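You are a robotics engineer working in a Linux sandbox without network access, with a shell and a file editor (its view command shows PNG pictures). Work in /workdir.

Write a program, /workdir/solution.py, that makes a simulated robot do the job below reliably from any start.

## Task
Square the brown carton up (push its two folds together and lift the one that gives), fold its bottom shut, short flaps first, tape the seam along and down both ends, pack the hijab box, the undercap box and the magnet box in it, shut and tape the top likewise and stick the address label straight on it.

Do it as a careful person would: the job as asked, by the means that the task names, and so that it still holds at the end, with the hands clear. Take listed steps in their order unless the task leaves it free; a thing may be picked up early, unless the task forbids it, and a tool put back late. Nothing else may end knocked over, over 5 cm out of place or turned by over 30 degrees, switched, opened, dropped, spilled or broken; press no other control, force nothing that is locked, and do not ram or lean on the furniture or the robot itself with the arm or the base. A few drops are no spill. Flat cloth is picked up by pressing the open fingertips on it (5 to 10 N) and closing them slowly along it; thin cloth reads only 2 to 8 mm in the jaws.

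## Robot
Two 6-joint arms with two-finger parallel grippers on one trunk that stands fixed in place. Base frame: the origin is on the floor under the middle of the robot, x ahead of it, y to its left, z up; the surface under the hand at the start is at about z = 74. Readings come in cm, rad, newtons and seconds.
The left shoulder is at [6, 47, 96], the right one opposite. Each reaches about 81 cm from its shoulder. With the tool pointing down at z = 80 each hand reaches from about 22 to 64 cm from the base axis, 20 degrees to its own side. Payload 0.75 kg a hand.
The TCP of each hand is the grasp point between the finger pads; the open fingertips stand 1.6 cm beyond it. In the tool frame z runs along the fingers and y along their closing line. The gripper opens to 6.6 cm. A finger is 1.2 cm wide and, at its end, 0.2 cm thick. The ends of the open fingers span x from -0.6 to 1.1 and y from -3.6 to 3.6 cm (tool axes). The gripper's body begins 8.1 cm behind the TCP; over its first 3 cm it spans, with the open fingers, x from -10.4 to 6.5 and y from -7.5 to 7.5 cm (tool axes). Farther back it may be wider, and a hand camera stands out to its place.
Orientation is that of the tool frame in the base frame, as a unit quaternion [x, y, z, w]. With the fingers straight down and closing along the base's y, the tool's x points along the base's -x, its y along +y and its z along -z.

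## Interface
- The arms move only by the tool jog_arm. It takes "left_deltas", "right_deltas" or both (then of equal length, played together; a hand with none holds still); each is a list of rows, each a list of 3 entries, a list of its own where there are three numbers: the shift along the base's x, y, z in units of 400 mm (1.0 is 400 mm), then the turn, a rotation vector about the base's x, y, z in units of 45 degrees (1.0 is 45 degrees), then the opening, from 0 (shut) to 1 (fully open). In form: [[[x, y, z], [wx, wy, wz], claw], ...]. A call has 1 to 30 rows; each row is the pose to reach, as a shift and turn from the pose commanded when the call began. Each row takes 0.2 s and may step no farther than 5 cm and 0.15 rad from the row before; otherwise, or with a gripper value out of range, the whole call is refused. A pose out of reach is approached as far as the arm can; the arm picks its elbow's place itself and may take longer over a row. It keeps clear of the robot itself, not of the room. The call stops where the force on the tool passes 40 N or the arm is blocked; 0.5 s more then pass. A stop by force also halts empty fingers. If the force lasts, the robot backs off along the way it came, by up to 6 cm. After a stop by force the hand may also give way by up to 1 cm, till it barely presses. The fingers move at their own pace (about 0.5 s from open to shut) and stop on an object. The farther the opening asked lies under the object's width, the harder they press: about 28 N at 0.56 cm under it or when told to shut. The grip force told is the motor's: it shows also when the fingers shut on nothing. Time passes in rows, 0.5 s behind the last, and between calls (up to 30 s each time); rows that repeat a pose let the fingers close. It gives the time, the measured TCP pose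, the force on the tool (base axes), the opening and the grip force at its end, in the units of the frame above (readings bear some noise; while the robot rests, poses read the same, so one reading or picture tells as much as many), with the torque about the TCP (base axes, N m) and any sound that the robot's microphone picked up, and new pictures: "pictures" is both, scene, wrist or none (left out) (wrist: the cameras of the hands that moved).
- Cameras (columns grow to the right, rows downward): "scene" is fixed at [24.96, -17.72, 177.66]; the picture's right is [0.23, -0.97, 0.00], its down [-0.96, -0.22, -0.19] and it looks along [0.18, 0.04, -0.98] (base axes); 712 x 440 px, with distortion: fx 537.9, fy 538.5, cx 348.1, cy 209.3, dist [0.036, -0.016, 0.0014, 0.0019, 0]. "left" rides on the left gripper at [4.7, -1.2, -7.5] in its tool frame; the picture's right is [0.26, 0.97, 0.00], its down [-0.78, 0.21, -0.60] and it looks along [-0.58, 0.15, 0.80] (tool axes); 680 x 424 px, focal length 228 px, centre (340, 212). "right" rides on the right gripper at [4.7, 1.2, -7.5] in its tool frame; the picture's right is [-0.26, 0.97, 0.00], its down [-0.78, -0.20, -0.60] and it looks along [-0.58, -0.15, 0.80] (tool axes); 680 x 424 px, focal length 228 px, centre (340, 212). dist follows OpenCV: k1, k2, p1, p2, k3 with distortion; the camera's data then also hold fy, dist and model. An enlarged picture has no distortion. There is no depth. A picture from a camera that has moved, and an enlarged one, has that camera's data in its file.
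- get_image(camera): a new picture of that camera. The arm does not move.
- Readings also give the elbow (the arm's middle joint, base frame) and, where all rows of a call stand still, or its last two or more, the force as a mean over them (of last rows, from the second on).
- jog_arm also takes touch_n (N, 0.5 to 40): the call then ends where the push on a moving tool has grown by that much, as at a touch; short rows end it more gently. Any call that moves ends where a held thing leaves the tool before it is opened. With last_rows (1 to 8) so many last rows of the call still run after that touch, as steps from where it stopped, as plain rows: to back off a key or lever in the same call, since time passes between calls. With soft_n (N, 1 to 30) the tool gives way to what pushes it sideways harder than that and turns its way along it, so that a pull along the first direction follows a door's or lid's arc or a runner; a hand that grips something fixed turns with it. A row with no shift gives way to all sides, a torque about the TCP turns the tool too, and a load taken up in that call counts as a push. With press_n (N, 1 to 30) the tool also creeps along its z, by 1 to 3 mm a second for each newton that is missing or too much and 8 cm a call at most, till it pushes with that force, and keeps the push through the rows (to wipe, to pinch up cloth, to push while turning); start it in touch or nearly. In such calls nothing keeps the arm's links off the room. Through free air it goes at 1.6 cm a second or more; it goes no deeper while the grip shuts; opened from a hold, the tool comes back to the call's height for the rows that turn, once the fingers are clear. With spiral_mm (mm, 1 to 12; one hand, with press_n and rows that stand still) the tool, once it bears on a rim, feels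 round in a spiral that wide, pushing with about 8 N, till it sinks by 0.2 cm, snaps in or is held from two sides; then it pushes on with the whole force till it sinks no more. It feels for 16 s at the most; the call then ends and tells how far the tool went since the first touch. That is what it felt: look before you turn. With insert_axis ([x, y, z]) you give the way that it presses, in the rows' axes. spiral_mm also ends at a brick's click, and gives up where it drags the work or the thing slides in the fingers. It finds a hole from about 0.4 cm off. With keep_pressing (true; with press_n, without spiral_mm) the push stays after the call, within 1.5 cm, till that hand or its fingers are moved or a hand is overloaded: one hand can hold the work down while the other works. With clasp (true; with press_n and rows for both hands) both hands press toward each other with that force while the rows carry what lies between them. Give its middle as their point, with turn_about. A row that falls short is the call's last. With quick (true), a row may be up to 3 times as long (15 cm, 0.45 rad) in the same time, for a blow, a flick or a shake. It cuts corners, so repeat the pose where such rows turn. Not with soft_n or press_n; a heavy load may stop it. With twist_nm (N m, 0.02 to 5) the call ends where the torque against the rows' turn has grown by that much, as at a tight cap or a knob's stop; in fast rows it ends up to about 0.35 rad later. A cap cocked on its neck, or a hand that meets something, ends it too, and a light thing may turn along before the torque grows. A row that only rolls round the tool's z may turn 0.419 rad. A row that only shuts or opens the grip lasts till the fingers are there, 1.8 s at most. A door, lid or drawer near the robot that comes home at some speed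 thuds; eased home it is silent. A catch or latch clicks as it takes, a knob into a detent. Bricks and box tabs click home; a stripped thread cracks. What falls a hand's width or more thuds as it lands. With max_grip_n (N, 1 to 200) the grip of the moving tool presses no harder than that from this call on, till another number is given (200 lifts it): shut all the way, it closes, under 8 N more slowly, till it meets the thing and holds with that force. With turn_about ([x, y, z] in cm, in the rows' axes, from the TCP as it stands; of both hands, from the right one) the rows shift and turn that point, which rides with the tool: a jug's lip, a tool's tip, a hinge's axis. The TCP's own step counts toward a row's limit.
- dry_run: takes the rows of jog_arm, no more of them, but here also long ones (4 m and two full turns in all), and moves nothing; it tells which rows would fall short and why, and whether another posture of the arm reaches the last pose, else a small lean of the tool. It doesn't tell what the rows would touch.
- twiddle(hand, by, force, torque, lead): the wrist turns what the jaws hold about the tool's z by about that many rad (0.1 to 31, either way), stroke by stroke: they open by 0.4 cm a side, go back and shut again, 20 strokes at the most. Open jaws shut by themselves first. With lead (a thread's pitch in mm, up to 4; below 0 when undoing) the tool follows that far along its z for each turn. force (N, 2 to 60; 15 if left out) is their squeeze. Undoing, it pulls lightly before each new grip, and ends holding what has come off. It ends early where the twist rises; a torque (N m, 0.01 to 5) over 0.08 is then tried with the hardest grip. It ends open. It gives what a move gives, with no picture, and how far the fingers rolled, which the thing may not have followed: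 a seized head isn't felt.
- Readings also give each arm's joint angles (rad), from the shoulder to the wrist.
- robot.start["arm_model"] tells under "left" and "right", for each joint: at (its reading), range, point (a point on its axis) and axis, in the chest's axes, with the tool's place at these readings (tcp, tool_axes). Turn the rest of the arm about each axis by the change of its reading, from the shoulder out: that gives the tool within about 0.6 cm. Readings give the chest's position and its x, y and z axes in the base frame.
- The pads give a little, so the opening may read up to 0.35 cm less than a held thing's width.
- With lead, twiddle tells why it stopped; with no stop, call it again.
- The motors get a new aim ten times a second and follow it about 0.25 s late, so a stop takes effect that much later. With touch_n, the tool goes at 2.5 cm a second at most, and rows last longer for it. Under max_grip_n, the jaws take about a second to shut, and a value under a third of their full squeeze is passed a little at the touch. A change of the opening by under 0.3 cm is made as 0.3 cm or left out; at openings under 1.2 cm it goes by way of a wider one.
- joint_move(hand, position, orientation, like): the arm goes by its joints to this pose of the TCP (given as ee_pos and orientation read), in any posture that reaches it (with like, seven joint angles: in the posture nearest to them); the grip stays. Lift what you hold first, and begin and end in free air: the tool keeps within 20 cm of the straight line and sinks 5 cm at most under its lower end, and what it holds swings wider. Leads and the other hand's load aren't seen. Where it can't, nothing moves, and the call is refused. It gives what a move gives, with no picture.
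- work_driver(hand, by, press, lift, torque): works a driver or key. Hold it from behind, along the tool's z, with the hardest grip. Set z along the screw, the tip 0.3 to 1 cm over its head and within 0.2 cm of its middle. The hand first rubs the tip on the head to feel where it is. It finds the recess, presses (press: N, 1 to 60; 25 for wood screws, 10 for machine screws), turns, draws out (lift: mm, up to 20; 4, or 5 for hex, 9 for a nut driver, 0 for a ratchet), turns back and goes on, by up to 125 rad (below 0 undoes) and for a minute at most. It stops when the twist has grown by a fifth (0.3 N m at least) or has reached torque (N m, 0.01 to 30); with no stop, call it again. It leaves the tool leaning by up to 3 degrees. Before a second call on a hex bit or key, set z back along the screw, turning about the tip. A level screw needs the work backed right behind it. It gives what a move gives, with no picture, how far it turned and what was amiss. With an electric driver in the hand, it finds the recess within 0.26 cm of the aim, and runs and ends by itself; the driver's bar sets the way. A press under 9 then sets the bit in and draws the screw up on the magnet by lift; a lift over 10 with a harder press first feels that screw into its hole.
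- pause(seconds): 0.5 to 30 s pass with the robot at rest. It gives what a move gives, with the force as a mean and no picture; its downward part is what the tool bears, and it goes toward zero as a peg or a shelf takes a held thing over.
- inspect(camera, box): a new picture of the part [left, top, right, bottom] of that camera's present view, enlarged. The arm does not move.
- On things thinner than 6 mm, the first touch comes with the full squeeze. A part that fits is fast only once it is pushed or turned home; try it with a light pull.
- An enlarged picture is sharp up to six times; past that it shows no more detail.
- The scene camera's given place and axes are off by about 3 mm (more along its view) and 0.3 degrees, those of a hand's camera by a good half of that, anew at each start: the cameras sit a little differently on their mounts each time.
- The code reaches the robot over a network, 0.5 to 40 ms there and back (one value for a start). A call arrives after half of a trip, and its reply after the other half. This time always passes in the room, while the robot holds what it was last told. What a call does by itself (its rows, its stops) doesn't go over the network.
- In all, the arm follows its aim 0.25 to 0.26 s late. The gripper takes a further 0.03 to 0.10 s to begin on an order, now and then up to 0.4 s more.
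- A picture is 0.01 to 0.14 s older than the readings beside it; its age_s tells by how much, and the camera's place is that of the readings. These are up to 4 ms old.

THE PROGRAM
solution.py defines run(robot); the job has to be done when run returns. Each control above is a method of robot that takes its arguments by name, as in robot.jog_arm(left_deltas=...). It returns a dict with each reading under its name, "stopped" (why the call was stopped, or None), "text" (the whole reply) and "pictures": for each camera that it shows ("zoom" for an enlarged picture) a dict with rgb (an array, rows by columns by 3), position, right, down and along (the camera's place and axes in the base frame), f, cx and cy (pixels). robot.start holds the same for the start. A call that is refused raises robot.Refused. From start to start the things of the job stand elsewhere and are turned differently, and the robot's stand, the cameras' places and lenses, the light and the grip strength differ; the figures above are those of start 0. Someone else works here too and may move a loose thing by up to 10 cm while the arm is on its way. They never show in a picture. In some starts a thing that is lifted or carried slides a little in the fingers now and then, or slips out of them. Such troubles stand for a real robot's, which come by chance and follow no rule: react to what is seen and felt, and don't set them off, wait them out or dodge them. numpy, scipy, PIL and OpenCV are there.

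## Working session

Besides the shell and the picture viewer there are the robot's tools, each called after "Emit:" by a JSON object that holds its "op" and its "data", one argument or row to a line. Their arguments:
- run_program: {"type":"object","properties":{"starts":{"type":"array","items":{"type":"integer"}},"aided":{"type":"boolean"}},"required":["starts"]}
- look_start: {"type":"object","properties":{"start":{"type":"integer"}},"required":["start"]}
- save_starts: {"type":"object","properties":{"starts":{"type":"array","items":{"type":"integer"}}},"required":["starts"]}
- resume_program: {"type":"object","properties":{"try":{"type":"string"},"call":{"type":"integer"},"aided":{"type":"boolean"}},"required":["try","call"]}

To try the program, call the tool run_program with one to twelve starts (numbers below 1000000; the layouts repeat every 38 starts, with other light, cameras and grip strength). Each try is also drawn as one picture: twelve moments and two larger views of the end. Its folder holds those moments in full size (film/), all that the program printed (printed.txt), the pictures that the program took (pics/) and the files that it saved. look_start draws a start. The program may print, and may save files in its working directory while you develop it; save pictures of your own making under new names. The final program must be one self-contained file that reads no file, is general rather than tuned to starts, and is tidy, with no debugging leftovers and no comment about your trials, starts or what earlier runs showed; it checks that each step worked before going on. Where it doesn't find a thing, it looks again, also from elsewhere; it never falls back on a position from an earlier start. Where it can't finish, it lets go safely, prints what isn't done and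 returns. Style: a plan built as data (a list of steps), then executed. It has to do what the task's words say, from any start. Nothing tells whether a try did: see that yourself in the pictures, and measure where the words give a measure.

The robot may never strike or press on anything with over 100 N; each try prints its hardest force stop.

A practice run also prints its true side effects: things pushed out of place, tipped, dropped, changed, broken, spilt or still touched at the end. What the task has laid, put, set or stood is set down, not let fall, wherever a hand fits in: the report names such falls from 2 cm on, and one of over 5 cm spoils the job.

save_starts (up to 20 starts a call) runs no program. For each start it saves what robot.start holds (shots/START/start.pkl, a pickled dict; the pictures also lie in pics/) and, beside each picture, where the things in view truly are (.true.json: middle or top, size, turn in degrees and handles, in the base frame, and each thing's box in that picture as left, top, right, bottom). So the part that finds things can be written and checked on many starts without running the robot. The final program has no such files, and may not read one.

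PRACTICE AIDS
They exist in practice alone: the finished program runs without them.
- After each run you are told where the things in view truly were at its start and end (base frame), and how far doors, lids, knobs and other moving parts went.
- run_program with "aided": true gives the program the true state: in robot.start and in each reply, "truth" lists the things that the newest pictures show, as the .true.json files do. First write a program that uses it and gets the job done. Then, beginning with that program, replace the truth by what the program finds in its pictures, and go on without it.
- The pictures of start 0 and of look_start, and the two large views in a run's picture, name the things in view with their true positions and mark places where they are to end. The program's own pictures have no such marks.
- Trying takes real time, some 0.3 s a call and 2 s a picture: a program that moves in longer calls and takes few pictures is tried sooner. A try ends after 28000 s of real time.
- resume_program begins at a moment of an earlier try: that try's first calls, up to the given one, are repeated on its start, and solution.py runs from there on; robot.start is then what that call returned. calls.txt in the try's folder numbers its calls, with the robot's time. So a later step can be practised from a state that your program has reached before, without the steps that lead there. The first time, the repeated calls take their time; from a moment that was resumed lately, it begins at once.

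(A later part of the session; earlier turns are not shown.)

```bash
cd /workdir; cat src/20_arms.py
```

```text
# --------------------------------------------------------------------------------------------
# The arms
# --------------------------------------------------------------------------------------------

TIP = 1.6
OPENING = 6.6
SHOULDER = {'left': vec(6, 47, 96), 'right': vec(6, -47, 96)}
MIRROR = {'left': -1, 'right': 1}
UPPER_ARM, FOREARM, WRIST_TO_TCP = vec(6, 0, 30), 30.0, 20.0
ARM_LENGTH = norm(UPPER_ARM) + FOREARM
JOINT_LOW = vec(-3.05, -1.81, 0.035, -3.05, -1.83, -3.05)
JOINT_HIGH = vec(3.05, 1.22, 3.10, 3.05, 2.19, 3.05)
WRIST_BEND = 4
FOLDED = vec(0.1, -0.35, 2.0)
RAISED = vec(-0.35, 1.3)

# The joints are soft: their stiffness (N cm/rad), how far friction and gravity leave them behind
# their command (rad), and how uncertain the torques are that follow from this (N cm).
STIFFNESS = vec(6000, 26500, 22700, 1200, 4000, 1000)
DRAG = vec(2.2, 10, 6, 3.5, 4, 3) / 1000
SAG = vec(0.5, -6, -3.5, 0, 0, 0) / 1000
TORQUE_NOISE = vec(15, 250, 140, 6, 15, 5)

# A pose of the TCP, the opening (0 to 1) and the force to exert there. None keeps what was.
Pose = namedtuple('Pose', 'p R grip push', defaults=(None,) * 4)


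def tip_at(point, R, grip=None, push=None):
    return Pose(point - TIP * R[:, 2], R, grip, push)


def moved(pose, shift):
    return pose._replace(p=pose.p + shift)


def about_z(angle):
    sin, cos = math.sin(angle), math.cos(angle)
    return np.array([[cos, -sin, 0], [sin, cos, 0], [0, 0, 1]])


def about_y(angle):
    sin, cos = math.sin(angle), math.cos(angle)
    return np.array([[cos, 0, sin], [0, 1, 0], [-sin, 0, cos]])


def chain(hand, q):
    """The TCP's pose at these joint angles, with each joint's axis and a point on it."""
    side, shoulder = MIRROR[hand], SHOULDER[hand]
    base = about_z(side * q[0])
    elbow = shoulder + base @ about_y(q[1]) @ UPPER_ARM
    forearm = base @ about_y(q[1] + q[2])
    wrist = elbow + FOREARM * forearm[:, 2]
    rolled = forearm @ about_z(side * q[3])
    R = rolled @ about_y(q[4]) @ about_z(side * q[5])
    axes = [side * Z, base[:, 1], base[:, 1], side * forearm[:, 2], rolled[:, 1], side * R[:, 2]]
    points = [shoulder, shoulder, elbow, wrist, wrist, wrist]
    return Pose(wrist + WRIST_TO_TCP * R[:, 2], R), np.array(axes), np.array(points)


def jacobian(hand, q, point=ZERO):
    """How a point of the tool (tool axes) moves and turns with the joints."""
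    pose, axes, points = chain(hand, q)
    return np.vstack([np.cross(axes, pose.p + pose.R @ point - points).T, axes.T])


def slack(hand, pose):
    """How much farther the arm could stretch at this pose."""
    return ARM_LENGTH - norm(pose.p - WRIST_TO_TCP * pose.R[:, 2] - SHOULDER[hand])


def within_reach(hand, pose, spare):
    """The pose, drawn toward the shoulder if the arm could not stretch that much farther."""
    inward = unit(SHOULDER[hand] - pose.p + WRIST_TO_TCP * pose.R[:, 2])
    return moved(pose, max(0.0, spare - slack(hand, pose)) * inward)


def postures(hand, pose):
    """The joint angles for a pose, with the wrist bent one way and the other."""
    wrist = pose.p - WRIST_TO_TCP * pose.R[:, 2] - SHOULDER[hand]
    upper, crook = norm(UPPER_ARM), math.atan2(UPPER_ARM[0], UPPER_ARM[2])
    swing, side = math.atan2(wrist[1], wrist[0]), MIRROR[hand]
    bend = math.acos(min(1.0, (wrist @ wrist - upper ** 2 - FOREARM ** 2) / (2 * upper * FOREARM)))
    lift = (math.atan2(norm(wrist[:2]), wrist[2]) - crook
            - math.atan2(FOREARM * math.sin(bend), upper + FOREARM * math.cos(bend)))
    M = (about_z(swing) @ about_y(lift + bend + crook)).T @ pose.R
    roll, spin = math.atan2(M[1, 2], M[0, 2]), math.atan2(M[2, 1], -M[2, 0])
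    pitch = math.acos(min(1.0, max(-1.0, M[2, 2])))
    return [vec(side * swing, lift, bend + crook, side * wrap(roll + half, math.tau), sign * pitch,
                side * wrap(spin + half, math.tau)) for sign, half in ((1, 0), (-1, math.pi))]


def posture_near(hand, pose, near):
    options = postures(hand, pose)
    for q in options:
        q[3::2] = near[3::2] + wrap(q[3::2] - near[3::2], math.tau)
    return min(options, key=lambda q: np.abs(q - near).sum())


def blend(a, b, share):
    R = matrix(share * rotvec(b.R @ a.R.T)) @ a.R
    push = None if a.push is None or b.push is None else a.push + share * (b.push - a.push)
    return Pose(a.p + share * (b.p - a.p), R, b.grip, push)


def steps_between(a, b, length, angle):
    return max(1, math.ceil(max(norm(b.p - a.p) / length, norm(rotvec(b.R @ a.R.T)) / angle) - 1e-6))


def best_posture(hand, path):
    """The posture to begin a path in, and how easily the arm follows it (over 0 if it can)."""
    poses = [path[0]]
    for a, b in zip(path, path[1:]):
        count = steps_between(a, b, 6, 0.2)
        poses += [blend(a, b, (i + 1) / count) for i in range(count)]
    reach = (min(slack(hand, pose) for pose in poses) - 3.5) / 10
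    options = []
    for first in postures(hand, path[0]):
        Q = np.array(list(itertools.accumulate(poses, lambda q, pose: posture_near(hand, pose, q),
                                               initial=first)))
        margin = min((Q - JOINT_LOW).min(), (JOINT_HIGH - Q).min(),
                     (Q[:, WRIST_BEND] * np.sign(first[WRIST_BEND])).min() - 0.1) - 0.08
        options.append((min(margin, 0.4) - 0.04 * np.abs(Q[:, 3]).mean(), margin, first))
    _, margin, first = max(options, key=lambda option: option[0])
    return first, min(reach, margin)


class Arm:
    """One arm: where it is meant to be, what it is told, and where it is."""

    def __init__(self, hand, reading):
        self.hand, self.offsets = hand, np.zeros(6)
        self.empty()
        self.relax()
        self.read(reading)
        self.restart(min(1.0, self.opening / OPENING))

    def empty(self):
        self.carry(TIP * Z, 0.0, ZERO, np.zeros((0, 3)))

    def carry(self, point, weight, centre, extent):
        """Notes the held thing: where it works, its weight and centre, and its outer points."""
        self.point, self.weight, self.centre, self.extent = point, weight, centre, extent

    def read(self, reading):
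        self.reported = Pose(vec(*reading[self.hand + '_ee_pos']),
                             Rotation.from_quat(reading[self.hand + '_orientation']).as_matrix())
        self.motors = posture_near(self.hand, self.reported,
                                   np.delete(reading[self.hand + '_joint angles'], 2))
        self.opening = reading[self.hand + '_opening']

    @property
    def joints(self):
        return self.motors + self.offsets

    @property
    def pose(self):
        return chain(self.hand, self.joints)[0]

    def restart(self, grip):
        """Takes the measured pose as the commanded one, which is roughly so after a stop."""
        self.told, self.goal = self.reported, self.pose._replace(grip=grip, push=ZERO)
        self.q, self.drag, self.told_exactly = self.joints, np.zeros(6), False

    def relax(self):
        """Forgets the corrections that were made to the commands."""
        self.bias, self.trim = SAG, np.zeros(6)

    def _holding_torque(self, q):
        return self.weight * jacobian(self.hand, q, self.centre)[2]

    def aim(self, goal):
        """The command that brings the soft arm to a goal and makes it push there."""
        q = posture_near(self.hand, goal, self.q)
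        self.drag = np.clip(self.drag + (q - self.q) / 0.003, -1, 1)
        self.q, self.goal = q, goal
        torque = goal.push @ jacobian(self.hand, q, self.point)[:3] + self._holding_torque(q)
        lead = DRAG * (1 + self.weight / 12) * self.drag + self.bias + torque / STIFFNESS
        motors = chain(self.hand, q - self.offsets)[0]
        lead = self.trim + jacobian(self.hand, q - self.offsets) @ lead
        return within_reach(self.hand, Pose(motors.p + lead[:3], matrix(lead[3:]) @ motors.R, goal.grip), 2)

    def at(self, place, R, grip=None, push=None):
        """The pose that puts the working point at a place."""
        return Pose(place - R @ self.point, R, grip, push)

    def place(self):
        """Where the working point is."""
        return self.pose.p + self.pose.R @ self.point

    def lag(self):
        """How far the working point is short of its goal."""
        return self.goal.p + self.goal.R @ self.point - self.place()

    def correct(self):
        """Takes up what the arm falls short by in free air."""
        shift = np.clip(self.goal.p - self.pose.p, -1.5, 1.5)
        twist = np.clip(rotvec(self.goal.R @ self.pose.R.T), -0.06, 0.06)
        self.trim = self.trim + 0.8 * np.r_[shift, twist]

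    def force(self, free=None):
        """The force on the working point, from how far the joints yield.

        free is a direction in which the force is known to be small.
        """
        q, told = self.joints, posture_near(self.hand, self.told, self.motors)
        yielded = self.motors - told + SAG + DRAG * self.drag
        torque = (STIFFNESS * yielded + self._holding_torque(q)) / TORQUE_NOISE
        lever = jacobian(self.hand, q, self.point)[:3].T / TORQUE_NOISE[:, None]
        if free is not None:
            lever, torque = np.vstack([lever, free / 1.5]), np.r_[torque, 0]
        return np.linalg.lstsq(lever, torque, rcond=None)[0]

    def give(self, direction):
        """How far the working point yields to one newton."""
        lever = direction @ jacobian(self.hand, self.q, self.point)[:3]
        return float((lever ** 2 / STIFFNESS).sum())


def hand_points(grip):
    """Points on the outside of a hand (tool axes): fingers, rail, camera, bracket and wrist."""
    half = grip * OPENING / 2
    points = [(x * (0.6 + 0.34 * back), y * min(half + 0.2 + 0.5 * back, 6.5), TIP - back)
              for back in (0, 1.2, 2.5, 4, 6.5) for x in (-1, 0, 1) for y in (-1, 1)]
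    points += [(x, y, z) for x in (-2, 2) for y in (-7.5, -4, 0, 4, 7.5) for z in (-8.1, -11.1)]
    points += [(x, y, z) for x in (-10.4, -7) for y in (-2.2, 0, 2.2) for z in (-8.1, -10, -12)]
    points += [(6.5, y, z) for y in (-2.5, 0, 2.5) for z in (-6.8, -9.5)]
    points += [(x, y, z) for x in (-3.5, 3.5) for y in (-3.5, 3.5) for z in (-15, -19, -23)]
    return np.array(points, float)


def outer_points(pose, extent=np.zeros((0, 3))):
    return pose.p + np.vstack([hand_points(pose.grip), extent]) @ pose.R.T


def sweep(hand, start, end, lift):
    """Poses along a straight line of the joints, with the arm raised in between."""
    shares = np.linspace(0, 1, 8 + math.ceil(np.abs(end - start).sum() / 0.02))[:, None]
    line = start + shares * (end - start)
    line[:, 1:3] += lift * np.clip(5 * np.minimum(shares, 1 - shares), 0, 1) * (RAISED - line[:, 1:3])
    poses = [chain(hand, q)[0] for q in line]
    kept = poses[:1]
    for pose, following in zip(poses[1:], poses[2:]):
        if steps_between(kept[-1], following, 4.4, 0.135) > 1:
            kept.append(pose)
    return kept[1:] + poses[-1:]


class Body:
    """Both arms, moved together."""

    def __init__(self, robot, room):
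        self.robot, self.room = robot, room
        self.left, self.right = self.arms = Arm('left', robot.start), Arm('right', robot.start)
        self.heard = ''

    def _take(self, reading):
        self.heard += ''.join(line for line in reading['text'].splitlines() if line.startswith('heard'))
        for arm in self.arms:
            arm.read(reading)

    def _jog(self, commands, goals, options):
        """Plays the commands for these goals. Gives the goals to go on with, and why they stopped."""
        rows = {arm.hand + '_deltas': [[((c.p - arm.told.p) / 40).tolist(),
                                        (rotvec(c.R @ arm.told.R.T) / (math.pi / 4)).tolist(),
                                        float(np.clip(c.grip, 0, 1))] for c in path]
                for arm, path in commands.items()}
        reading = self.robot.jog_arm(**rows, **options)
        self._take(reading)
        for arm, path in commands.items():
            arm.told = path[-1]
        if reading['stopped']:
            for arm in self.arms:
                arm.restart(arm.goal.grip)
            lost = re.search(r'row (\d+) \((\w+) hand\): the held thing left', reading['stopped'])
            if lost and not len(getattr(self, lost[2]).extent):
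                # The open fingers have only come off something that they touched.
                return goals[int(lost[1]) - 1:], None
            return [], reading['stopped']
        short = re.search(r'out of reach.*?row (\d+)(?:.*?short by ([\d.]+) cm and ([\d.]+) rad)?', reading['text'])
        if not short:
            return [], None
        for arm, goal in goals[int(short[1]) - 1].items():
            arm.told, arm.told_exactly = arm.aim(goal._replace(p=arm.pose.p, R=arm.pose.R)), False
        slight = short[2] and float(short[2]) < 1 and float(short[3]) < 0.08
        return goals[int(short[1]):], None if slight else 'a pose was out of reach'

    def move(self, waypoints, speed=4.0, spin=0.12, hold=0, may_stop=False, **options):
        """Follows straight lines through waypoints, each a pose for every arm that moves.

        speed and spin are cm and rad to a row. Tells whether the arms got to the end.
        """
        arms = list(waypoints[0])
        last, goals = {arm: arm.goal for arm in arms}, []
        for waypoint in waypoints:
            full = {arm: Pose(*(old if new is None else new
                                for old, new in zip(last[arm], waypoint[arm]))) for arm in arms}
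            count = max(max(steps_between(last[arm], full[arm], speed, spin),
                            math.ceil(norm(full[arm].push - last[arm].push) / 2.5)) for arm in arms)
            goals += [{arm: blend(last[arm], full[arm], (i + 1) / count) for arm in arms}
                      for i in range(count)]
            last = full
        goals += [last] * hold
        self.heard = ''
        while goals:
            commands, rows = {arm: [arm.told] for arm in arms}, []
            while goals and len(rows) < 25 and all(
                    norm(rotvec(goals[0][arm].R @ arm.told.R.T)) < 2.7 for arm in arms):
                aims = {arm: arm.aim(goal) for arm, goal in goals[0].items()}
                count = max(steps_between(commands[arm][-1], aims[arm], 4.9, 0.148) for arm in arms)
                rows += [goals.pop(0)] * count
                for arm, path in commands.items():
                    path += [blend(path[-1], aims[arm], (i + 1) / count) for i in range(count)]
            left_over, why = self._jog({arm: path[1:] for arm, path in commands.items()}, rows, options)
            if why and may_stop:
                return False
            if why:
                raise Trouble(f'the arm stopped ({why})')
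            goals = left_over + goals
        return True

    def go(self, arm, *poses, **options):
        return self.move([{arm: pose} for pose in poses], **options)

    def shift(self, arm, by, **options):
        return self.go(arm, Pose(arm.goal.p + by), **options)

    def wait(self, seconds):
        self._take(self.robot.pause(seconds=seconds))

    def settle(self, *arms, times=1):
        """Brings arms that are in free air onto their goals."""
        for _ in range(times):
            for arm in arms:
                arm.correct()
            self.move([{arm: Pose() for arm in arms}])
        for arm in arms:
            arm.correct()

    def touch_down(self, arms, depth, step):
        """Lowers the hands step by step, each until it bears on something."""
        for _ in range(round(depth / step)):
            free = [arm for arm in arms if arm.lag()[2] > -0.38]
            if free:
                self.move([{arm: Pose(arm.goal.p - step * Z) for arm in free}])

    def level(self, arm, tolerance=0.06):
        """Works the arm through its friction to just the height of its goal."""
        for _ in range(8):
            short = arm.goal.p[2] - arm.pose.p[2]
            if abs(short) < tolerance:
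                return
            change = np.r_[np.linalg.solve(jacobian(arm.hand, arm.q)[:3, :3], short * Z), ZERO]
            reverses = (change * arm.drag < 0) & (np.abs(change) > 0.001)
            arm.drag = np.where(reverses, np.sign(change) / 2, arm.drag)
            arm.bias = arm.bias + change
            self.go(arm, Pose())

    def set_joints(self, arm, motors):
        """Commands the joints themselves, after which the commanded pose is known exactly."""
        pose = chain(arm.hand, motors)[0]
        reading = self.robot.joint_move(hand=arm.hand, position=pose.p.tolist(),
                                        orientation=Rotation.from_matrix(pose.R).as_quat().tolist(),
                                        like=np.insert(motors, 2, 0).tolist())
        self._take(reading)
        arm.restart(arm.goal.grip)
        if reading['stopped']:
            raise Trouble(f"the arm stopped ({reading['stopped']})")
        arm.told, arm.told_exactly = pose, True

    def flip_wrist(self, arm):
        """Bends a nearly straight wrist over to its other side, which jogging cannot do."""
        motors = arm.q - arm.offsets
        motors[WRIST_BEND] *= -1
        self.set_joints(arm, motors)

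    def _route(self, arm, end, grip):
        """The lowest sweep to a posture that keeps the hand and its load clear of the room."""
        def clearance(pose):
            points = outer_points(pose._replace(grip=grip), arm.extent)
            return min(self.room.clearance(points), points[:, 2].min() - TABLE)

        wanted = np.clip(0.8 * min(clearance(arm.goal), clearance(chain(arm.hand, end)[0])), 1, 3)
        routes = []
        for lift in (0, 0.15, 0.3, 0.5, 0.8):
            poses = sweep(arm.hand, arm.q, end, lift)
            lacking = sum(max(0.0, wanted - clearance(pose)) for pose in poses)
            routes.append((lacking + lift, poses))
            if not lacking:
                break
        return [pose._replace(grip=grip, push=ZERO) for pose in min(routes, key=lambda r: r[0])[1]]

    def _sweep(self, ends, grips):
        routes = {arm: self._route(arm, end, grips[arm]) for arm, end in ends.items()}
        for arm in ends:
            arm.relax()
        self.move([{arm: route[min(i, len(route) - 1)] for arm, route in routes.items()}
                   for i in range(max(map(len, routes.values())))], speed=4.5, spin=0.14)

    def travel(self, waypoints):
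        """Swings the arms through free air to the first waypoint, in postures that suit them all."""
        ends, grips, folded = {}, {}, {}
        for arm, first in waypoints[0].items():
            ends[arm], ease = best_posture(arm.hand, [waypoint[arm] for waypoint in waypoints])
            if ease < -0.2:
                raise Trouble(f'the {arm.hand} arm cannot reach that')
            grips[arm] = arm.goal.grip if first.grip is None else first.grip
            bend = arm.q[WRIST_BEND]
            if bend * ends[arm][WRIST_BEND] < 0:
                rolls = ends[arm] if bend > 0 else arm.q
                folded[arm] = np.r_[FOLDED, rolls[3], 0.3 * np.sign(bend), rolls[5]]
        if folded:
            self._sweep(folded, grips)
        for arm in folded:
            self.flip_wrist(arm)
        self._sweep(ends, grips)
        for arm, end in ends.items():
            if np.abs(arm.joints - end).max() > 0.5:
                raise Trouble(f'the {arm.hand} arm took another posture')
            if not arm.told_exactly:
                goal = arm.goal
                self.set_joints(arm, arm.motors + SAG)
                self.go(arm, goal)
            arm.correct()

    def reach(self, arm, *poses):
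        self.travel([{arm: pose} for pose in poses])


Block = namedtuple('Block', 'place length width height')


def block_distance(block, points):
    local = block.place.local(points)
    beyond = np.stack([np.abs(local[..., 0]) - block.length / 2,
                       np.abs(local[..., 1]) - block.width / 2, local[..., 2] - block.height], -1)
    return np.linalg.norm(np.maximum(beyond, 0), axis=-1) + np.minimum(beyond.max(axis=-1), 0)


class Room:
    """What stands in the hands' way: known things as blocks, and other clutter as maps."""

    CORNER, CELLS, CELL = vec(15, -85), (150, 300), 0.5
    LOW, TALL = 4.5, 30.0
    UNSEEN = {'unseen near': Block(Place(55, 0, 0), 60, 180, 9.5),
              'unseen far': Block(Place(75, 0, 0), 28, 180, TALL)}

    def __init__(self):
        self.blocks = {'platform': Block(Place(0, 0, 0), 42, 140, 10.5), **self.UNSEEN}
        self.edge = 25.0
        self.clutter, self.free = {}, np.zeros(self.CELLS)

    def cells(self):
        index = np.moveaxis(np.indices(self.CELLS), 0, -1)
        return np.dstack([self.CORNER + self.CELL * index, np.full(self.CELLS, TABLE)])

    def chart(self, low, tall, free):
        """Takes the cells that hold low or tall clutter, and those that are free."""
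        self.clutter = {height: self.CELL * np.maximum(ndimage.distance_transform_edt(~mask) - 0.8, 0)
                        for height, mask in ((self.LOW, low), (self.TALL, tall)) if mask.any()}
        self.free = self.CELL * ndimage.distance_transform_edt(free)

    def read(self, chart, points):
        index = np.moveaxis((points[..., :2] - self.CORNER) / self.CELL, -1, 0)
        return ndimage.map_coordinates(chart, index, order=1, mode='nearest')

    def elbow_room(self, points):
        """How far points lie inside the free part of the table."""
        return self.read(self.free, points)

    def distances(self, points, without=()):
        """How far points are from everything on the table but the things named."""
        found = [np.hypot(self.read(chart, points), np.maximum(points[..., 2] - TABLE - height, 0))
                 for height, chart in self.clutter.items()]
        found += [block_distance(block, points) for name, block in self.blocks.items()
                  if name not in without]
        return np.min(found, axis=0)

    def clearance(self, points, without=()):
        return float(self.distances(points, without).min())
```

```bash
cd /workdir; cat src/90_plan.py; cat dev/full.py | head -80; cat dev/r6.py dev/r10.py; ./sm 163 200 12
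```

```text
# --------------------------------------------------------------------------------------------
# The plan
# --------------------------------------------------------------------------------------------

Step = namedtuple('Step', 'what action tries', defaults=(4,))

PLAN = [
    Step('find the things', survey, 2),
    Step('move the boxes out of the way', make_room, 6),
    Step('square the carton up', square_up),
    Step('stand the carton bottom up', stand_bottom_up),
    Step('fold the short bottom flaps', fold_short_flaps),
    Step('fold the long bottom flaps', fold_long_flaps),
    Step('tape the bottom', tape_seam),
    Step('see that the tape gun is back', tidy_gun_away, 2),
    Step('see that the boxes are out of the way', keep_room),
    Step('turn the carton over', turn_over),
    Step('spread the long top flaps', spread_long_flaps),
    *(Step(f'pack the {box.name}', partial(pack, box=box)) for box in BOXES),
    Step('fold the short top flaps', fold_short_flaps),
    Step('fold the long top flaps', fold_long_flaps),
    Step('tape the top', tape_seam),
    Step('see that the tape gun is back', tidy_gun_away, 2),
    Step('stick the label on', label_carton),
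    Step('see that the label is straight', check_label, 2),
]


def back_off(job):
    """Takes the low hands off whatever they touch: back along the fingers, and then up."""
    low = {arm: arm.pose._replace(push=ZERO) for arm in job.body.arms if arm.place()[2] < TABLE + 27}
    if low:
        for up, speed in ((1.5, 1.5), (13.5, 2.5)):
            job.body.move([{arm: within_reach(arm.hand, moved(pose, up * Z - 3 * pose.R[:, 2]), 6)
                            for arm, pose in low.items()}], speed=speed, may_stop=True)


def put_things_down(job):
    """Puts the tape gun or a box that a hand still holds back where it was taken from."""
    if job.gun_hold and holds_gun(job):
        put_gun_back(job)
    job.right.empty()
    job.gun_hold = None
    if job.held not in (None, 'label'):
        if holds_box(job, job.held.box):
            set_box_down(job, job.held.origin)
        else:
            let_go(job)
    if job.held is None:
        job.left.empty()


def attempt(job, action):
    """Runs an action. Gives what went wrong, or None."""
    try:
        action(job)
    except (Trouble, job.robot.Refused) as trouble:
        return str(trouble)
    return None


def carry_out(job, step):
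    for _ in range(step.tries):
        trouble = attempt(job, step.action)
        if trouble is None:
            return True
        print(f'Trying to {step.what}: {trouble}.')
        for remedy in (back_off, put_things_down):
            attempt(job, remedy)
    return False


def run(robot):
    job, undone = Job(robot), list(PLAN)
    while undone and carry_out(job, undone[0]):
        undone.pop(0)
    attempt(job, Job.stand_clear)
    print('Not done: ' + '; '.join(step.what for step in undone) + '.' if undone else 'All done.')
def run(robot):
    job=Job(Proxy(robot)); trace_roller(job,False); go_on(job)
import os
def run(robot):
    run_,idx,*more=open('/workdir/dev/which.txt').read().split(); idx=int(idx)
    job=load_job(robot,run_,f's{idx}'); trace_roller(job,True)
    for a in job.body.arms: a.__dict__.setdefault('told_exactly',False)
    if not more: PLAN[idx]=PLAN[idx]._replace(tries=1)
    go_on(job,idx,int(more[0]) if more else idx+1)
def run(robot):
    run_,idx,*more=open('/workdir/dev/which.txt').read().split(); idx=int(idx)
    job=load_job(robot,run_,f's{idx}')
    def fn():
        c=job.carton
        log('   at',job.robot.calls,*(f'{a.hand[0]} {rnd(c.local(a.place()))} lag {rnd(a.lag()@c.axes)} p {rnd(a.goal.push@c.axes)} F {rnd(a.force()@c.axes)}' for a in job.body.arms))
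    watch(job,fn); nosweep(job); globals()["save_job"]=lambda *a:None
    PLAN[idx]=PLAN[idx]._replace(tries=1)
    go_on(job,idx,idx+1)
163_start12: 20 lines; END ['move the boxes out of the way'] 375.9 13:07:08
 [1 71] XX call 92 Trouble(there is no room for the boxes beside the carton) choose_parking:2617 < g:2975 < make_room:2639
 [1 71] XX call 100 Trouble(there is no room for the boxes beside the carton) choose_parking:2617 < g:2975 < make_room:2639
 [1 71] XX call 108 Trouble(there is no room for the boxes beside the carton) choose_parking:2617 < g:2975 < make_room:2639
 [1 71] XX call 116 Trouble(there is no room for the boxes beside the carton) choose_parking:2617 < g:2975 < make_room:2639
 [1 71] XX call 124 Trouble(there is no room for the boxes beside the carton) choose_parking:2617 < g:2975 < make_room:2639
 [1 71] XX call 132 Trouble(there is no room for the boxes beside the carton) choose_parking:2617 < g:2975 < make_room:2639
163_start16: 284 lines; END ['tape the bottom'] 1070.0 13:05:13
 [4 212] !! call 219 stopped in row 4 (left hand): the held thing left the tool 
 [6 258] !! call 324 heard: snap, rip
 [6 258] !! call 329 heard: rip, snap
 [6 258] XX call 346 Trouble(the tape does not cover the seam and both ends) tape_seam:2291
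 [6 258] XX call 420 Trouble(the tape does not cover the seam and both ends) tape_seam:2291
 [6 258] XX call 509 Trouble(the tape does not cover the seam and both ends) tape_seam:2291
 [6 258] !! call 573 heard: snap, rip
 [6 258] XX call 590 Trouble(the tape does not cover the seam and both ends) tape_seam:2291
163_start21: 241 lines; END [] 1270.5 13:07:57
 [4 212] !! call 219 stopped in row 4 (left hand): the held thing left the tool 
 [14 496] !! call 503 stopped in row 3 (right hand): the held thing left the tool 
 [16 535] !! call 544 stopped in row 6 (right hand): the held thing left the tool 
 [16 535] !! call 579 heard: snap, rip
163_start22: 227 lines; END [] 1214.2 13:07:25
 [4 181] !! call 188 stopped in row 4 (right hand): the held thing left the tool 
 [16 496] !! call 536 heard: snap, rip
 [16 496] !! call 559 heard: rip, snap
163_start23: 263 lines; END [] 1435.5 13:09:18
 [5 214] XX call 243 Trouble(the long flaps do not fold down) fold_long_flaps:1924
 [5 214] XX call 286 Trouble(the long flaps do not fold down) fold_long_flaps:1924
 [14 539] !! call 546 stopped in row 4 (left hand): the held thing left the tool 
 [16 577] !! call 661 heard: rip, snap, rip
 [16 577] !! call 662 heard: snap, rip
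163_start24: 18 lines; END ['move the boxes out of the way'] 301.0 13:14:30
 [1 63] XX call 70 Trouble(there is no room for the boxes beside the carton) choose_parking:2617 < g:2975 < make_room:2639
 [1 63] XX call 76 Trouble(there is no room for the boxes beside the carton) choose_parking:2617 < g:2975 < make_room:2639
 [1 63] XX call 82 Trouble(there is no room for the boxes beside the carton) choose_parking:2617 < g:2975 < make_room:2639
 [1 63] XX call 88 Trouble(there is no room for the boxes beside the carton) choose_parking:2617 < g:2975 < make_room:2639
 [1 63] XX call 94 Trouble(there is no room for the boxes beside the carton) choose_parking:2617 < g:2975 < make_room:2639
 [1 63] XX call 100 Trouble(there is no room for the boxes beside the carton) choose_parking:2617 < g:2975 < make_room:2639
163_start25: 63 lines; END ['fold the long bottom flaps'] 668.0 13:01:02
 [4 193] !! call 200 stopped in row 3 (right hand): the held thing left the tool 
 [5 210] XX call 242 Trouble(the long flaps do not fold down) fold_long_flaps:1924
 [5 210] XX call 281 Trouble(the long flaps do not fold down) fold_long_flaps:1924
 [5 210] XX call 307 Trouble(the long flaps do not fold down) fold_long_flaps:1924
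 [5 210] XX call 346 Trouble(the long flaps do not fold down) fold_long_flaps:1924
163_start37: 70 lines; END ['fold the long bottom flaps'] 700.6 13:00:56
 [1 63] XX call 127 Trouble(the fingers do not get round the hijab box) take_box:2545 < make_room:2641
 [4 225] !! call 247 stopped in row 4 (left hand): the held thing left the tool 
 [5 257] XX call 287 Trouble(the long flaps do not fold down) fold_long_flaps:1924
 [5 257] XX call 311 Trouble(the long flaps do not fold down) fold_long_flaps:1924
 [5 257] !! call 322 stopped in row 5 (right hand): the held thing left the tool 
 [5 257] XX call 353 Trouble(the long flaps do not fold down) fold_long_flaps:1924
 [5 257] XX call 377 Trouble(the long flaps do not fold down) fold_long_flaps:1924
```

```bash
cd /workdir; diff src_bak11/50_carton.py src/50_carton.py | head -220
```

```text
475c475
<     A hand that is backing stays at the wall under its flap.
---
>     A hand that is backing stays by the crease, where its push does not turn the flap.
482c482
<         swing, tilt, offset = (-30, 55 - 9 * max(sin, 0), 0.9 + 0.6 * sense) if side > 0 else (115, 35, 0)
---
>         swing, tilt, offset = (-30, 55 - 9 * max(sin, 0), 0.7 + 0.4 * sense) if side > 0 else (115, 35, 0)
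484,485c484,485
<         radius = np.interp(sin, (-0.5, 0, 0.7, 1), (5.6, 4.7, 4.7, 5.6)) if sense > 0 else 5.6
<         radius = -1.5 if backing[int(side < 0)] else radius
---
>         radius = np.interp(sin, (-0.5, 0, 0.7, 1), (5.6, 4.9, 4.7, 5.6)) if sense > 0 else 5.6
>         radius = 2.0 if backing[int(side < 0)] else radius
496,497c496,497
< def bend_long_flaps(job, first, last, rest, backing=(False, False)):
<     """Turns both long flaps at once, pushing as hard as it takes to keep up with them.
---
> def backing_hands(first, last):
>     return (first == last) & (np.abs(first) < 25)
499,503d498
<     The angles are those of the far flap and the near one. The hands leave them at the angles rest.
<     Tells whether the flaps gave way.
<     """
<     first, last, rest = (np.where(backing, 0, angles) for angles in (first, last, rest))
<     body, sense, spans = job.body, np.sign(sum(last - rest)), np.abs(last - first)
505,506c500,501
<     def beside(angles, gap=0.0, wide=0.0):
<         return pushing(on_long_flaps(job, angles, sense, backing, gap, wide), {})
---
> def turn_long_flaps(job, first, last, sense):
>     """Turns the flaps, pushing as hard as it takes to keep up with them. Tells whether they gave way.
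508,515c503,509
<     entry = [lifted(beside(first, 3.5, 3), 6), beside(first, 3.5, 3), beside(first, 3.5)]
<     body.travel(entry + [beside(first), beside(last)])
<     confirm_carton(job)
<     body.move(entry[1:])
<     body.settle(job.left, job.right)
<     body.move([beside(first, 0.3)], speed=1.5)
<     forces = dict.fromkeys(body.arms, 4.5)
<     for turned in np.linspace(12, spans.max(), 1 + int(spans.max() / 14)):
---
>     The hand of a flap that stays keeps the carton from sliding: it backs the flap, or holds it down.
>     """
>     body, spans, backing = job.body, np.abs(last - first), backing_hands(first, last)
>     holding = {arm: 7.0 for arm, angle in zip(body.arms, first) if angle == 90}
>     forces = {arm: 4.0 for arm in body.arms if arm not in holding}
>     body.move([pushing(on_long_flaps(job, first, sense, backing, 0.3), holding)], speed=1.5)
>     for turned in (12, *np.linspace(21, spans.max(), int(spans.max() / 14))):
517,521c511,515
<         for _ in range(3):
<             free = body.move([pushing(waypoint, forces)], speed=1.5, may_stop=True)
<             lags = {arm: (pose.p - arm.pose.p) @ pose.push for arm, pose in waypoint.items()}
<             for arm, pose in waypoint.items():
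<                 more = np.clip(0.7 * lags[arm] / arm.give(pose.push), -2.5, 2.5)
---
>         for _ in range(4):
>             free = body.move([pushing(waypoint, {**forces, **holding})], speed=1.5, may_stop=True)
>             lags = {arm: (waypoint[arm].p - arm.pose.p) @ waypoint[arm].push for arm in forces}
>             for arm, lag in lags.items():
>                 more = np.clip(0.8 * lag / arm.give(waypoint[arm].push), -2.5, 2.5)
523c517
<             if max(lags.values()) < 0.7 or not free:
---
>             if max(lags.values()) < 0.5 or not free:
526d519
<             body.move(entry[::-1], speed=1.5)
527a521,544
>     return True
> 
> 
> def bend_long_flaps(job, stages, rest):
>     """Takes the long flaps through stages, each the angles of the far flap and the near one.
> 
>     The hands leave them at the angle rest. Tells whether the flaps gave way.
>     """
>     body, stages = job.body, np.array(stages, float)
>     first, last = stages[0], stages[-1]
>     sense = np.sign(sum(last - rest))
> 
>     def beside(angles, gap=0.0, wide=0.0, backing=(False, False)):
>         return pushing(on_long_flaps(job, angles, sense, backing, gap, wide), {})
> 
>     entry = [lifted(beside(first, 3.5, 3), 6), beside(first, 3.5, 3),
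>              beside(first, 3.5, 0, backing_hands(*stages[:2]))]
>     body.travel(entry + [beside(angles) for angles in stages])
>     confirm_carton(job)
>     body.move(entry[1:])
>     body.settle(job.left, job.right)
>     if not all(turn_long_flaps(job, *turn, sense) for turn in zip(stages, stages[1:])):
>         body.move([{arm: Pose(arm.pose.p + Z, push=ZERO) for arm in body.arms}, entry[0]], speed=1.5)
>         return False
529c546
<     leaving = [beside(angles) for angles in np.linspace(last, rest, 7)] + [lifted(beside(rest, 1), 6)]
---
>     leaving = [beside(angles) for angles in np.linspace(last, rest, 7)] + [lifted(beside((rest, rest), 1), 6)]
536c553,556
<     """Folds both long flaps in, each hand backing the other's push. Of uneven flaps, folds the higher."""
---
>     """Folds the long flaps in: together if they are spread, else one after the other.
> 
>     A fresh crease gives all at once, which would leave a push on the other flap with no backing.
>     """
538,539c558,560
<     angles = vec(job.flaps.far, job.flaps.near)
<     folded = bend_long_flaps(job, angles, 90, 20, angles > max(angles.min(), 0) + 15)
---
>     far, near = job.flaps.far, job.flaps.near
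>     halfway = [] if max(far, near) < -20 else [(90, near) if far > near + 15 else (far, 90)]
>     folded = bend_long_flaps(job, [(far, near), *halfway, (90, 90)], 20)
543c564
<     if not folded or min(job.flaps.near, job.flaps.far) < 35:
---
>     if not folded or min(job.flaps.near, job.flaps.far) < 44:
550c571
<     bend_long_flaps(job, np.minimum((job.flaps.far, job.flaps.near), 0), (-66, -74), -10)
---
>     bend_long_flaps(job, [np.minimum((job.flaps.far, job.flaps.near), 0), (-66, -74)], -10)
```

```bash
cd /workdir; ls runs | tail -12; cat runs/165_start25/printed.txt | cut -c1-220 | head -70; grep -n "^TUBE\|^FLAP\|^UPRIGHT\|^BOTTOM_UP\|^END\|^SIDE\|^LENGTH\|TUBE =\|FLAP =\|TUBE,.*=" src/*.py | head
```

```text
161_start5
162_start5
163_start12
163_start16
163_start21
163_start22
163_start23
163_start24
163_start25
163_start37
164_start25
165_start25
Trying to fold the long bottom flaps: the long flaps do not fold down.
UNDONE fold the long bottom flaps
src/35_things.py:15:LENGTH, WIDTH, HEIGHT, FLAP = 22.0, 15.0, 10.1, 7.6
src/35_things.py:16:END, SIDE = 11.3, 7.7
src/35_things.py:17:TUBE = HEIGHT / 2 + FLAP
src/35_things.py:21:BOTTOM_UP, UPRIGHT = 17.65, 10.45
```

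```bash
cd /workdir; cat src/35_things.py | head -60; cat src/40_job.py
```

```text
# --------------------------------------------------------------------------------------------
# The things of the job
# --------------------------------------------------------------------------------------------

Box = namedtuple('Box', 'name size colour')
HIJAB = Box('hijab box', (13.5, 5.5, 3.8), PINK)
UNDERCAP = Box('undercap box', (10.0, 5.0, 3.4), GREEN)
MAGNET = Box('magnet box', (6.5, 4.5, 2.6), BLUE)
BOXES = (HIJAB, UNDERCAP, MAGNET)

LABEL_SIZE = (11.4, 7.6)
FEEDER_HEIGHT = 7.5

# The carton's place is the middle of the wall that it lies on, or else of its footprint.
LENGTH, WIDTH, HEIGHT, FLAP = 22.0, 15.0, 10.1, 7.6
END, SIDE = 11.3, 7.7
TUBE = HEIGHT / 2 + FLAP
BANDS = ((-TUBE, -HEIGHT / 2), (-HEIGHT / 2, HEIGHT / 2), (HEIGHT / 2, TUBE))

# The height of the long flaps' hinges as the carton stands on its open top flaps or on its bottom.
BOTTOM_UP, UPRIGHT = 17.65, 10.45

# How far each upper flap is folded in from upright, and how far the walls are out of square.
Flaps = namedtuple('Flaps', 'near right far left shear', defaults=(0,))
OPEN, AJAR, SHUT = Flaps(0, 0, 0, 0), Flaps(50, 85, 50, 85), Flaps(90, 90, 90, 90)

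# The tape gun lies on its side, its length along u.
GUN_MIDDLE = 2.9
GUN_ROLL = vec(3.9, 0.7, 0)
GUN_ROLLER = vec(14.2, -5.0, GUN_MIDDLE)


def flat_carton():
    folds = (-LENGTH / 2, WIDTH - LENGTH / 2, LENGTH / 2 + WIDTH)
    return [slab(along, across, 0.9 + 0.2 * (along[0] > 0))
            for along in zip(folds, folds[1:]) for across in BANDS]


def lying_carton(angle):
    """The carton on a long wall, with its short walls raised by that angle."""
    sin, cos = sin_cos(angle)
    side = (WIDTH + 0.2) * vec(cos, 0, sin)
    left, right = vec(0.1 - END, 0, 0.2), vec(END - 0.1, 0, 0.2)
    folds = (left, right, right + side, left + side, left)
    return [plate(a + low * Y, b + low * Y, (high - low) * Y)
            for a, b in zip(folds, folds[1:]) for low, high in BANDS]


def standing_carton(rim, flaps):
    sin, cos = sin_cos(flaps.shear)
    hinges = slab((-END, END), (-SIDE, SIDE), rim) @ np.array([X, vec(sin, cos, 0), Z])
    faces = sides(hinges, HEIGHT)
    if rim == BOTTOM_UP:
        faces += sides(hinges - HEIGHT * Z, FLAP)
    if flaps == SHUT:
        return faces + [hinges]
    for a, b, angle, drop in zip(hinges, np.roll(hinges, -1, axis=0), flaps, (0, 0.35, 0, 0.35)):
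        (sin, cos), slot = sin_cos(angle), 0.5 * unit(b - a)
        if not drop or min(flaps.near, flaps.far) < 80:
            reach = FLAP * (sin * np.cross(Z, unit(b - a)) + cos * Z)
# --------------------------------------------------------------------------------------------
# Looking around
# --------------------------------------------------------------------------------------------

WORK_AREA = grid((30, 62), (-58, 32), TABLE + 3, 4).reshape(-1, 3)


def shadow(hand, pose, eye, points):
    """The share of the points that an arm at this pose hides from the eye."""
    _, _, joints = chain(hand, postures(hand, pose)[0])
    parts = [(a + (b - a) * share, 5.5) for a, b in ((joints[1], joints[2]), (joints[2], joints[3]))
             for share in (0.25, 0.5, 0.75, 1)]
    parts += [(pose.p - back * pose.R[:, 2], radius) for back, radius in ((2, 5), (10, 10))]
    rays = (points - eye) / np.linalg.norm(points - eye, axis=1, keepdims=True)
    return np.any([np.linalg.norm(np.cross(rays, centre - eye), axis=1) < radius
                   for centre, radius in parts], axis=0).mean()


def rest_pose(hand, eye, points):
    """A high pose near the shoulder from which the arm hides the least of the points."""
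    def pose(swing, out):
        way = heading(MIRROR[hand] * swing)
        return tip_at(SHOULDER[hand] + out * way + 9 * Z, lean(way, 0))

    options = [(swing, 25) for swing in (25, 10, -10, -35, -60, -85, 55, 85)] + [(-40, 45)]
    return pose(*min(options, key=lambda option: shadow(hand, pose(*option), eye, points)
                     + abs(option[0] - 25) / 5000 + option[1] / 500))


def camera_pose(hand, eye, target, top):
    """The pose that puts a hand's camera at eye, looking at target, its fingers toward top."""
    side = MIRROR[hand]
    right, along = unit((-0.26 * side, 0.97, 0)), unit((-0.58, -0.15 * side, 0.8))
    sight = unit(target - eye)
    across = unit(np.cross(top, sight))
    R = (np.column_stack([across, np.cross(sight, across), sight])
         @ np.array([right, np.cross(along, right), along]))
    R = matrix(rotvec(R))
    return Pose(eye - R @ (4.7, 1.2 * side, -7.5), R)


def fingertip_offset(view, pose):
    """How far the tip of the shut fingers is seen from where the readings put it, or None."""
    tip, (x, _, z) = pose.p + TIP * pose.R[:, 2], pose.R.T
    sight = unit(tip - view.eye)
    ahead = unit(z - (z @ sight) * sight)
    aside = np.cross(sight, ahead)
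    patch = grid((-4.5, 3), (-3.5, 3.5), 0, 0.05)
    grey = np.maximum(view.robot(), view.likeness(GREY))
    grey = view.sample(grey, tip + patch[..., :1] * ahead + patch[..., 1:2] * aside) > 0.5
    labels, _ = ndimage.label(ndimage.binary_opening(grey, np.ones((5, 5))))
    finger = patch[np.isin(labels, labels[0][labels[0] > 0])]
    if not len(finger) or finger[:, 0].max() > 2.5:
        return None
    end = finger[:, 0].max()
    last = finger[finger[:, 0] > end - 1.0]
    if np.ptp(last[:, 1]) > 2.6:
        return None
    return (end + 0.3 - 0.6 * abs(x @ ahead)) * ahead + last[:, 1].mean() * aside


class Job:
    """The robot, and what it knows about the things on the table."""

    def __init__(self, robot):
        self.robot, self.room = robot, Room()
        self.body = Body(robot, self.room)
        self.left, self.right = self.body.arms
        self.camera_error = (ZERO, ZERO)
        self.scene = View(robot.start['pictures']['scene'])
        self.found_in = self.carton_view = None
        self.carton = self.gun = self.label = self.rim = self.flaps = None
        self.squaring = self.standing = self.flipping = self.held = self.gun_hold = self.gun_home = None
        self.boxes = {}

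    def look(self):
        self.scene = View(self.robot.get_image(camera='scene')['pictures']['scene'], *self.camera_error)
        return self.scene

    def zoom(self, point, radius):
        """An enlarged scene picture round a point."""
        size = self.scene.size
        half = np.minimum(radius * self.scene.scale(point) * size / size[1], size / 2)
        middle = np.clip(self.scene.project(point), half, size - half)
        box = np.r_[middle - half, middle + half].round().astype(int).tolist()
        picture = self.robot.inspect(camera='scene', box=box)['pictures']['zoom']
        return View(picture, *self.camera_error, self.scene.balance)

    def wrist_view(self, arm):
        picture = self.robot.get_image(camera=arm.hand)['pictures'][arm.hand]
        twist, eye = arm.pose.R @ arm.reported.R.T, vec(*picture['position'])
        return View(picture, arm.pose.p + twist @ (eye - arm.reported.p) - eye, rotvec(twist))

    def stand_clear(self, points=WORK_AREA, arms=None):
        """Takes the arms out of the scene camera's sight of the points."""
        rests = {arm: rest_pose(arm.hand, self.scene.eye, points) for arm in arms or self.body.arms}
        rests = {arm: pose for arm, pose in rests.items() if norm(pose.p - arm.goal.p) > 0.5}
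        if rests:
            self.body.travel([rests])

    def views(self, point, radius, wide=False):
        """Ever new views of a part of the table: from the scene camera, then from a hand."""
        self.stand_clear(point + grid((-radius, radius), (-radius, radius), 0, 3).reshape(-1, 3))
        if not wide:
            yield self.zoom(point, 1.2 * radius)
        yield self.look()
        arm = self.left if point[1] > -3 else self.right
        for swing in (0, 50, -50):
            way = heading(bearing(point - SHOULDER[arm.hand]) + swing)
            poses = [camera_pose(arm.hand, point - back * way + 27 * Z, point + 6 * way, Z)
                     for back in (6, 12, 18, 24)]
            poses = [pose._replace(grip=1) for pose in poses
                     if best_posture(arm.hand, [pose])[1] > 0
                     and self.room.clearance(outer_points(pose._replace(grip=1))) > 3]
            if poses and not len(arm.extent):
                self.body.reach(arm, poses[0])
                self.body.go(arm, Pose())
                yield self.wrist_view(arm)

    def find(self, name, finder, point, radius, wide=False):
        for view in self.views(point, radius, wide):
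            found = finder(view)
            if found:
                self.found_in = view
                return found
        raise Trouble(f'the {name} is not to be seen')


class Calibration:
    """A Kalman filter for the offsets of the arms' joints and the error of the scene camera."""

    JOINTS = {'left': slice(0, 6), 'right': slice(6, 12)}
    SHIFT, TWIST = slice(12, 15), slice(15, 18)

    def __init__(self):
        self.state = np.zeros(18)
        joints = np.radians([2, 1.5, 2, 4.5, 3, 2])
        self.spread = np.diag(np.r_[joints, joints, [0.35] * 3, [0.005] * 3] ** 2)
        # With the fingers straight down, the readings place the tool well.
        for hand, out in itertools.product(self.JOINTS, (25, 50)):
            q = postures(hand, Pose(SHOULDER[hand] + vec(out, 0, -18), lean(X, 0)))[0]
            rows = np.zeros((3, 18))
            rows[:, self.JOINTS[hand]] = jacobian(hand, q)[:3]
            self.update(rows / 0.35, np.zeros(3))

    def rows(self, hand, q, eye):
        """How the fingertip's place in the picture depends on the state, in units of its noise."""
        pose = chain(hand, q)[0]
        sight = pose.p + TIP * pose.R[:, 2] - eye
        rows = np.zeros((3, 18))
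        rows[:, self.JOINTS[hand]] = jacobian(hand, q, TIP * Z)[:3]
        rows[:, self.SHIFT], rows[:, self.TWIST] = -np.eye(3), np.cross(sight, np.eye(3)).T
        return (np.eye(3) - np.outer(unit(sight), unit(sight))) @ rows / 0.15

    def surprise(self, rows):
        return rows @ self.spread @ rows.T + np.eye(len(rows))

    def update(self, rows, error):
        """Takes in a measurement, unless it is too far from what was expected."""
        weight = np.linalg.inv(self.surprise(rows))
        if error @ weight @ error > 25:
            return False
        gain = self.spread @ rows.T @ weight
        self.state, self.spread = self.state + gain @ error, self.spread - gain @ rows @ self.spread
        return True


def showing_poses(job, arm):
    """Poses that show the shut fingers to the scene camera against something that is not grey."""
    scene, options = job.scene, []
    grey = np.maximum(scene.robot(), scene.likeness(GREY))
    around = grid((-2.8, 2.8), (-2.8, 2.8), 0, 0.4).reshape(-1, 3) @ scene.axes
    tips = [vec(x, y, TABLE + up) for x in (34, 41, 48) for y in range(-35, 26, 6) for up in (11, 16, 25)]
    tips = [tip for tip in tips if scene.sample(grey, tip + around, outside=1.0).mean() < 0.02]
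    for tip, swing, tilt in itertools.product(tips, (-55, -25, 0, 25, 55), (45, 68)):
        pose = tip_at(tip, lean(heading(bearing(tip - SHOULDER[arm.hand]) + swing), tilt), 0)
        q, points = postures(arm.hand, pose)[0], outer_points(pose)
        if (slack(arm.hand, pose) > 5 and abs(unit(tip - scene.eye) @ pose.R[:, 2]) < 0.5
                and q[WRIST_BEND] > 0.3 and best_posture(arm.hand, [pose])[1] > 0.1
                and points[:, 0].max() < 56 and points[:, 2].min() > TABLE + 10.5):
            options.append((pose, q))
    return options


def calibrate(job):
    """Shows the fingertips to the scene camera to learn how far the readings are off."""
    calibration = Calibration()
    for arm in job.body.arms:
        job.stand_clear()
        options, sightings = showing_poses(job, arm), 0
        for _ in range(min(9, len(options))):
            gains = [np.linalg.det(calibration.surprise(calibration.rows(arm.hand, q, job.scene.eye)))
                     for _, q in options]
            pose, _ = options.pop(int(np.argmax(gains)))
            job.body.reach(arm, pose)
            job.body.go(arm, Pose())
            view = job.zoom(pose.p, 8)
            offset = fingertip_offset(view, arm.pose)
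            if offset is not None:
                sightings += calibration.update(calibration.rows(arm.hand, arm.joints, view.eye),
                                                offset / 0.15)
            for each in job.body.arms:
                each.offsets = calibration.state[calibration.JOINTS[each.hand]]
            job.camera_error = calibration.state[calibration.SHIFT], calibration.state[calibration.TWIST]
            if sightings == 5:
                break
        if sightings < 2:
            raise Trouble(f'the scene camera does not show the {arm.hand} fingertips')


def find_flat_carton(job):
    guess = job.carton or Place(43, -16, -100)
    job.carton = job.find('flat carton', lambda view: fit_flat_carton(view, guess, 18, 50),
                          vec(43, -20, TABLE), 22, wide=True)
    job.room.blocks['carton'] = Block(job.carton.shifted(WIDTH / 2), LENGTH + WIDTH, 2 * TUBE, 1.3)


def note_box(job, box, place):
    job.boxes[box] = place
    job.room.blocks[box.name] = Block(place, *box.size)


def find_box(job, box):
    if box in job.boxes:
        point, radius = job.boxes[box].at(), 16
    else:
        point, radius = vec(45, 15, TABLE), 22
    place = job.find(box.name, lambda view: spot_box(view, box), point, radius, wide=True)
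    closer = fit_box(job.zoom(place.at(up=2), 9), box, place, 2, 90)
    note_box(job, box, closer[0] if closer else place)


def find_boxes(job):
    for box in job.boxes:
        find_box(job, box)


def find_gun(job):
    guess = job.gun or Place(50, -50, 5)
    job.gun = job.find('tape gun', lambda view: fit_gun(view, guess, 16, 32) or spot_gun(view),
                       guess.at(), 18, wide=True)
    note_gun(job)


def note_gun(job):
    job.room.blocks['gun'] = Block(job.gun.shifted(6.5, -0.5), 19, 12.5, 5.8)
    job.room.blocks['gun handle'] = Block(job.gun.shifted(-8.8, -1.8), 13.5, 3.2, 4.2)


def find_label(job):
    point = job.label.at() if job.label else vec(60, 18, TABLE)
    job.label = job.find('address label', spot_label, point + FEEDER_HEIGHT * Z, 16, wide=True)
    job.room.blocks['feeder'] = Block(job.label.shifted(2.6), 12, 12, FEEDER_HEIGHT)
    job.room.blocks['label'] = Block(job.label, *LABEL_SIZE, FEEDER_HEIGHT)


def chart_table(job):
    """Finds the table's near edge, and what else stands on it."""
    job.stand_clear()
    view, room = job.look(), job.room
    room.blocks = {name: block for name, block in room.blocks.items() if name not in Room.UNSEEN}
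    cells = room.cells()
    wood = view.sample(view.likeness(WOOD), cells) > 0.5
    lanes = wood[:, (cells[0, :, 1] > -50) & (cells[0, :, 1] < 25)]
    step = ndimage.correlate1d(lanes.mean(axis=1), [-1, -1, -1, 1, 1, 1])[:50]
    room.edge = float(cells[np.argmax(step), 0, 0])
    known = np.any([hidden(block.place.local(cells), block.place.local(view.eye),
                           cuboid((block.length + 1.2, block.width + 1.2, block.height + 0.2)))
                    for block in room.blocks.values()], axis=0)
    seen = (view.sample(view.robot(), cells, outside=1.0) < 0.3) & (cells[..., 0] > room.edge + 1)
    bare = view.sample(view.likeness(BARE_TABLE), cells) > 0.5
    clutter = ndimage.binary_closing(~bare, iterations=2) & seen & ~known
    clutter = ndimage.binary_opening(ndimage.binary_fill_holes(clutter), np.ones((3, 3)))
    clutter &= (cells[..., 1] > job.gun.y - 4) | (cells[..., 0] > job.gun.x + 20)
    # The foot of a shiny thing mirrors the table, so only its upper part shows.
    behind = cells + (cells - view.eye) * 2 / (view.eye[2] - TABLE)
    clutter |= room.read(clutter.astype(float), behind) > 0.4
    free = ndimage.binary_closing(bare | known, iterations=1) & (cells[..., 0] > room.edge) & ~clutter
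    sheets = ndimage.binary_closing(view.sample(view.likeness(WHITE), cells) > 0.5, iterations=3)
    room.chart(clutter, ndimage.binary_opening(sheets & clutter, iterations=6), free)


def survey(job):
    job.stand_clear()
    job.look()
    calibrate(job)
    find_flat_carton(job)
    find_gun(job)
    find_label(job)
    for box in BOXES:
        find_box(job, box)
    chart_table(job)
    job.squaring = squaring_place(job)
```

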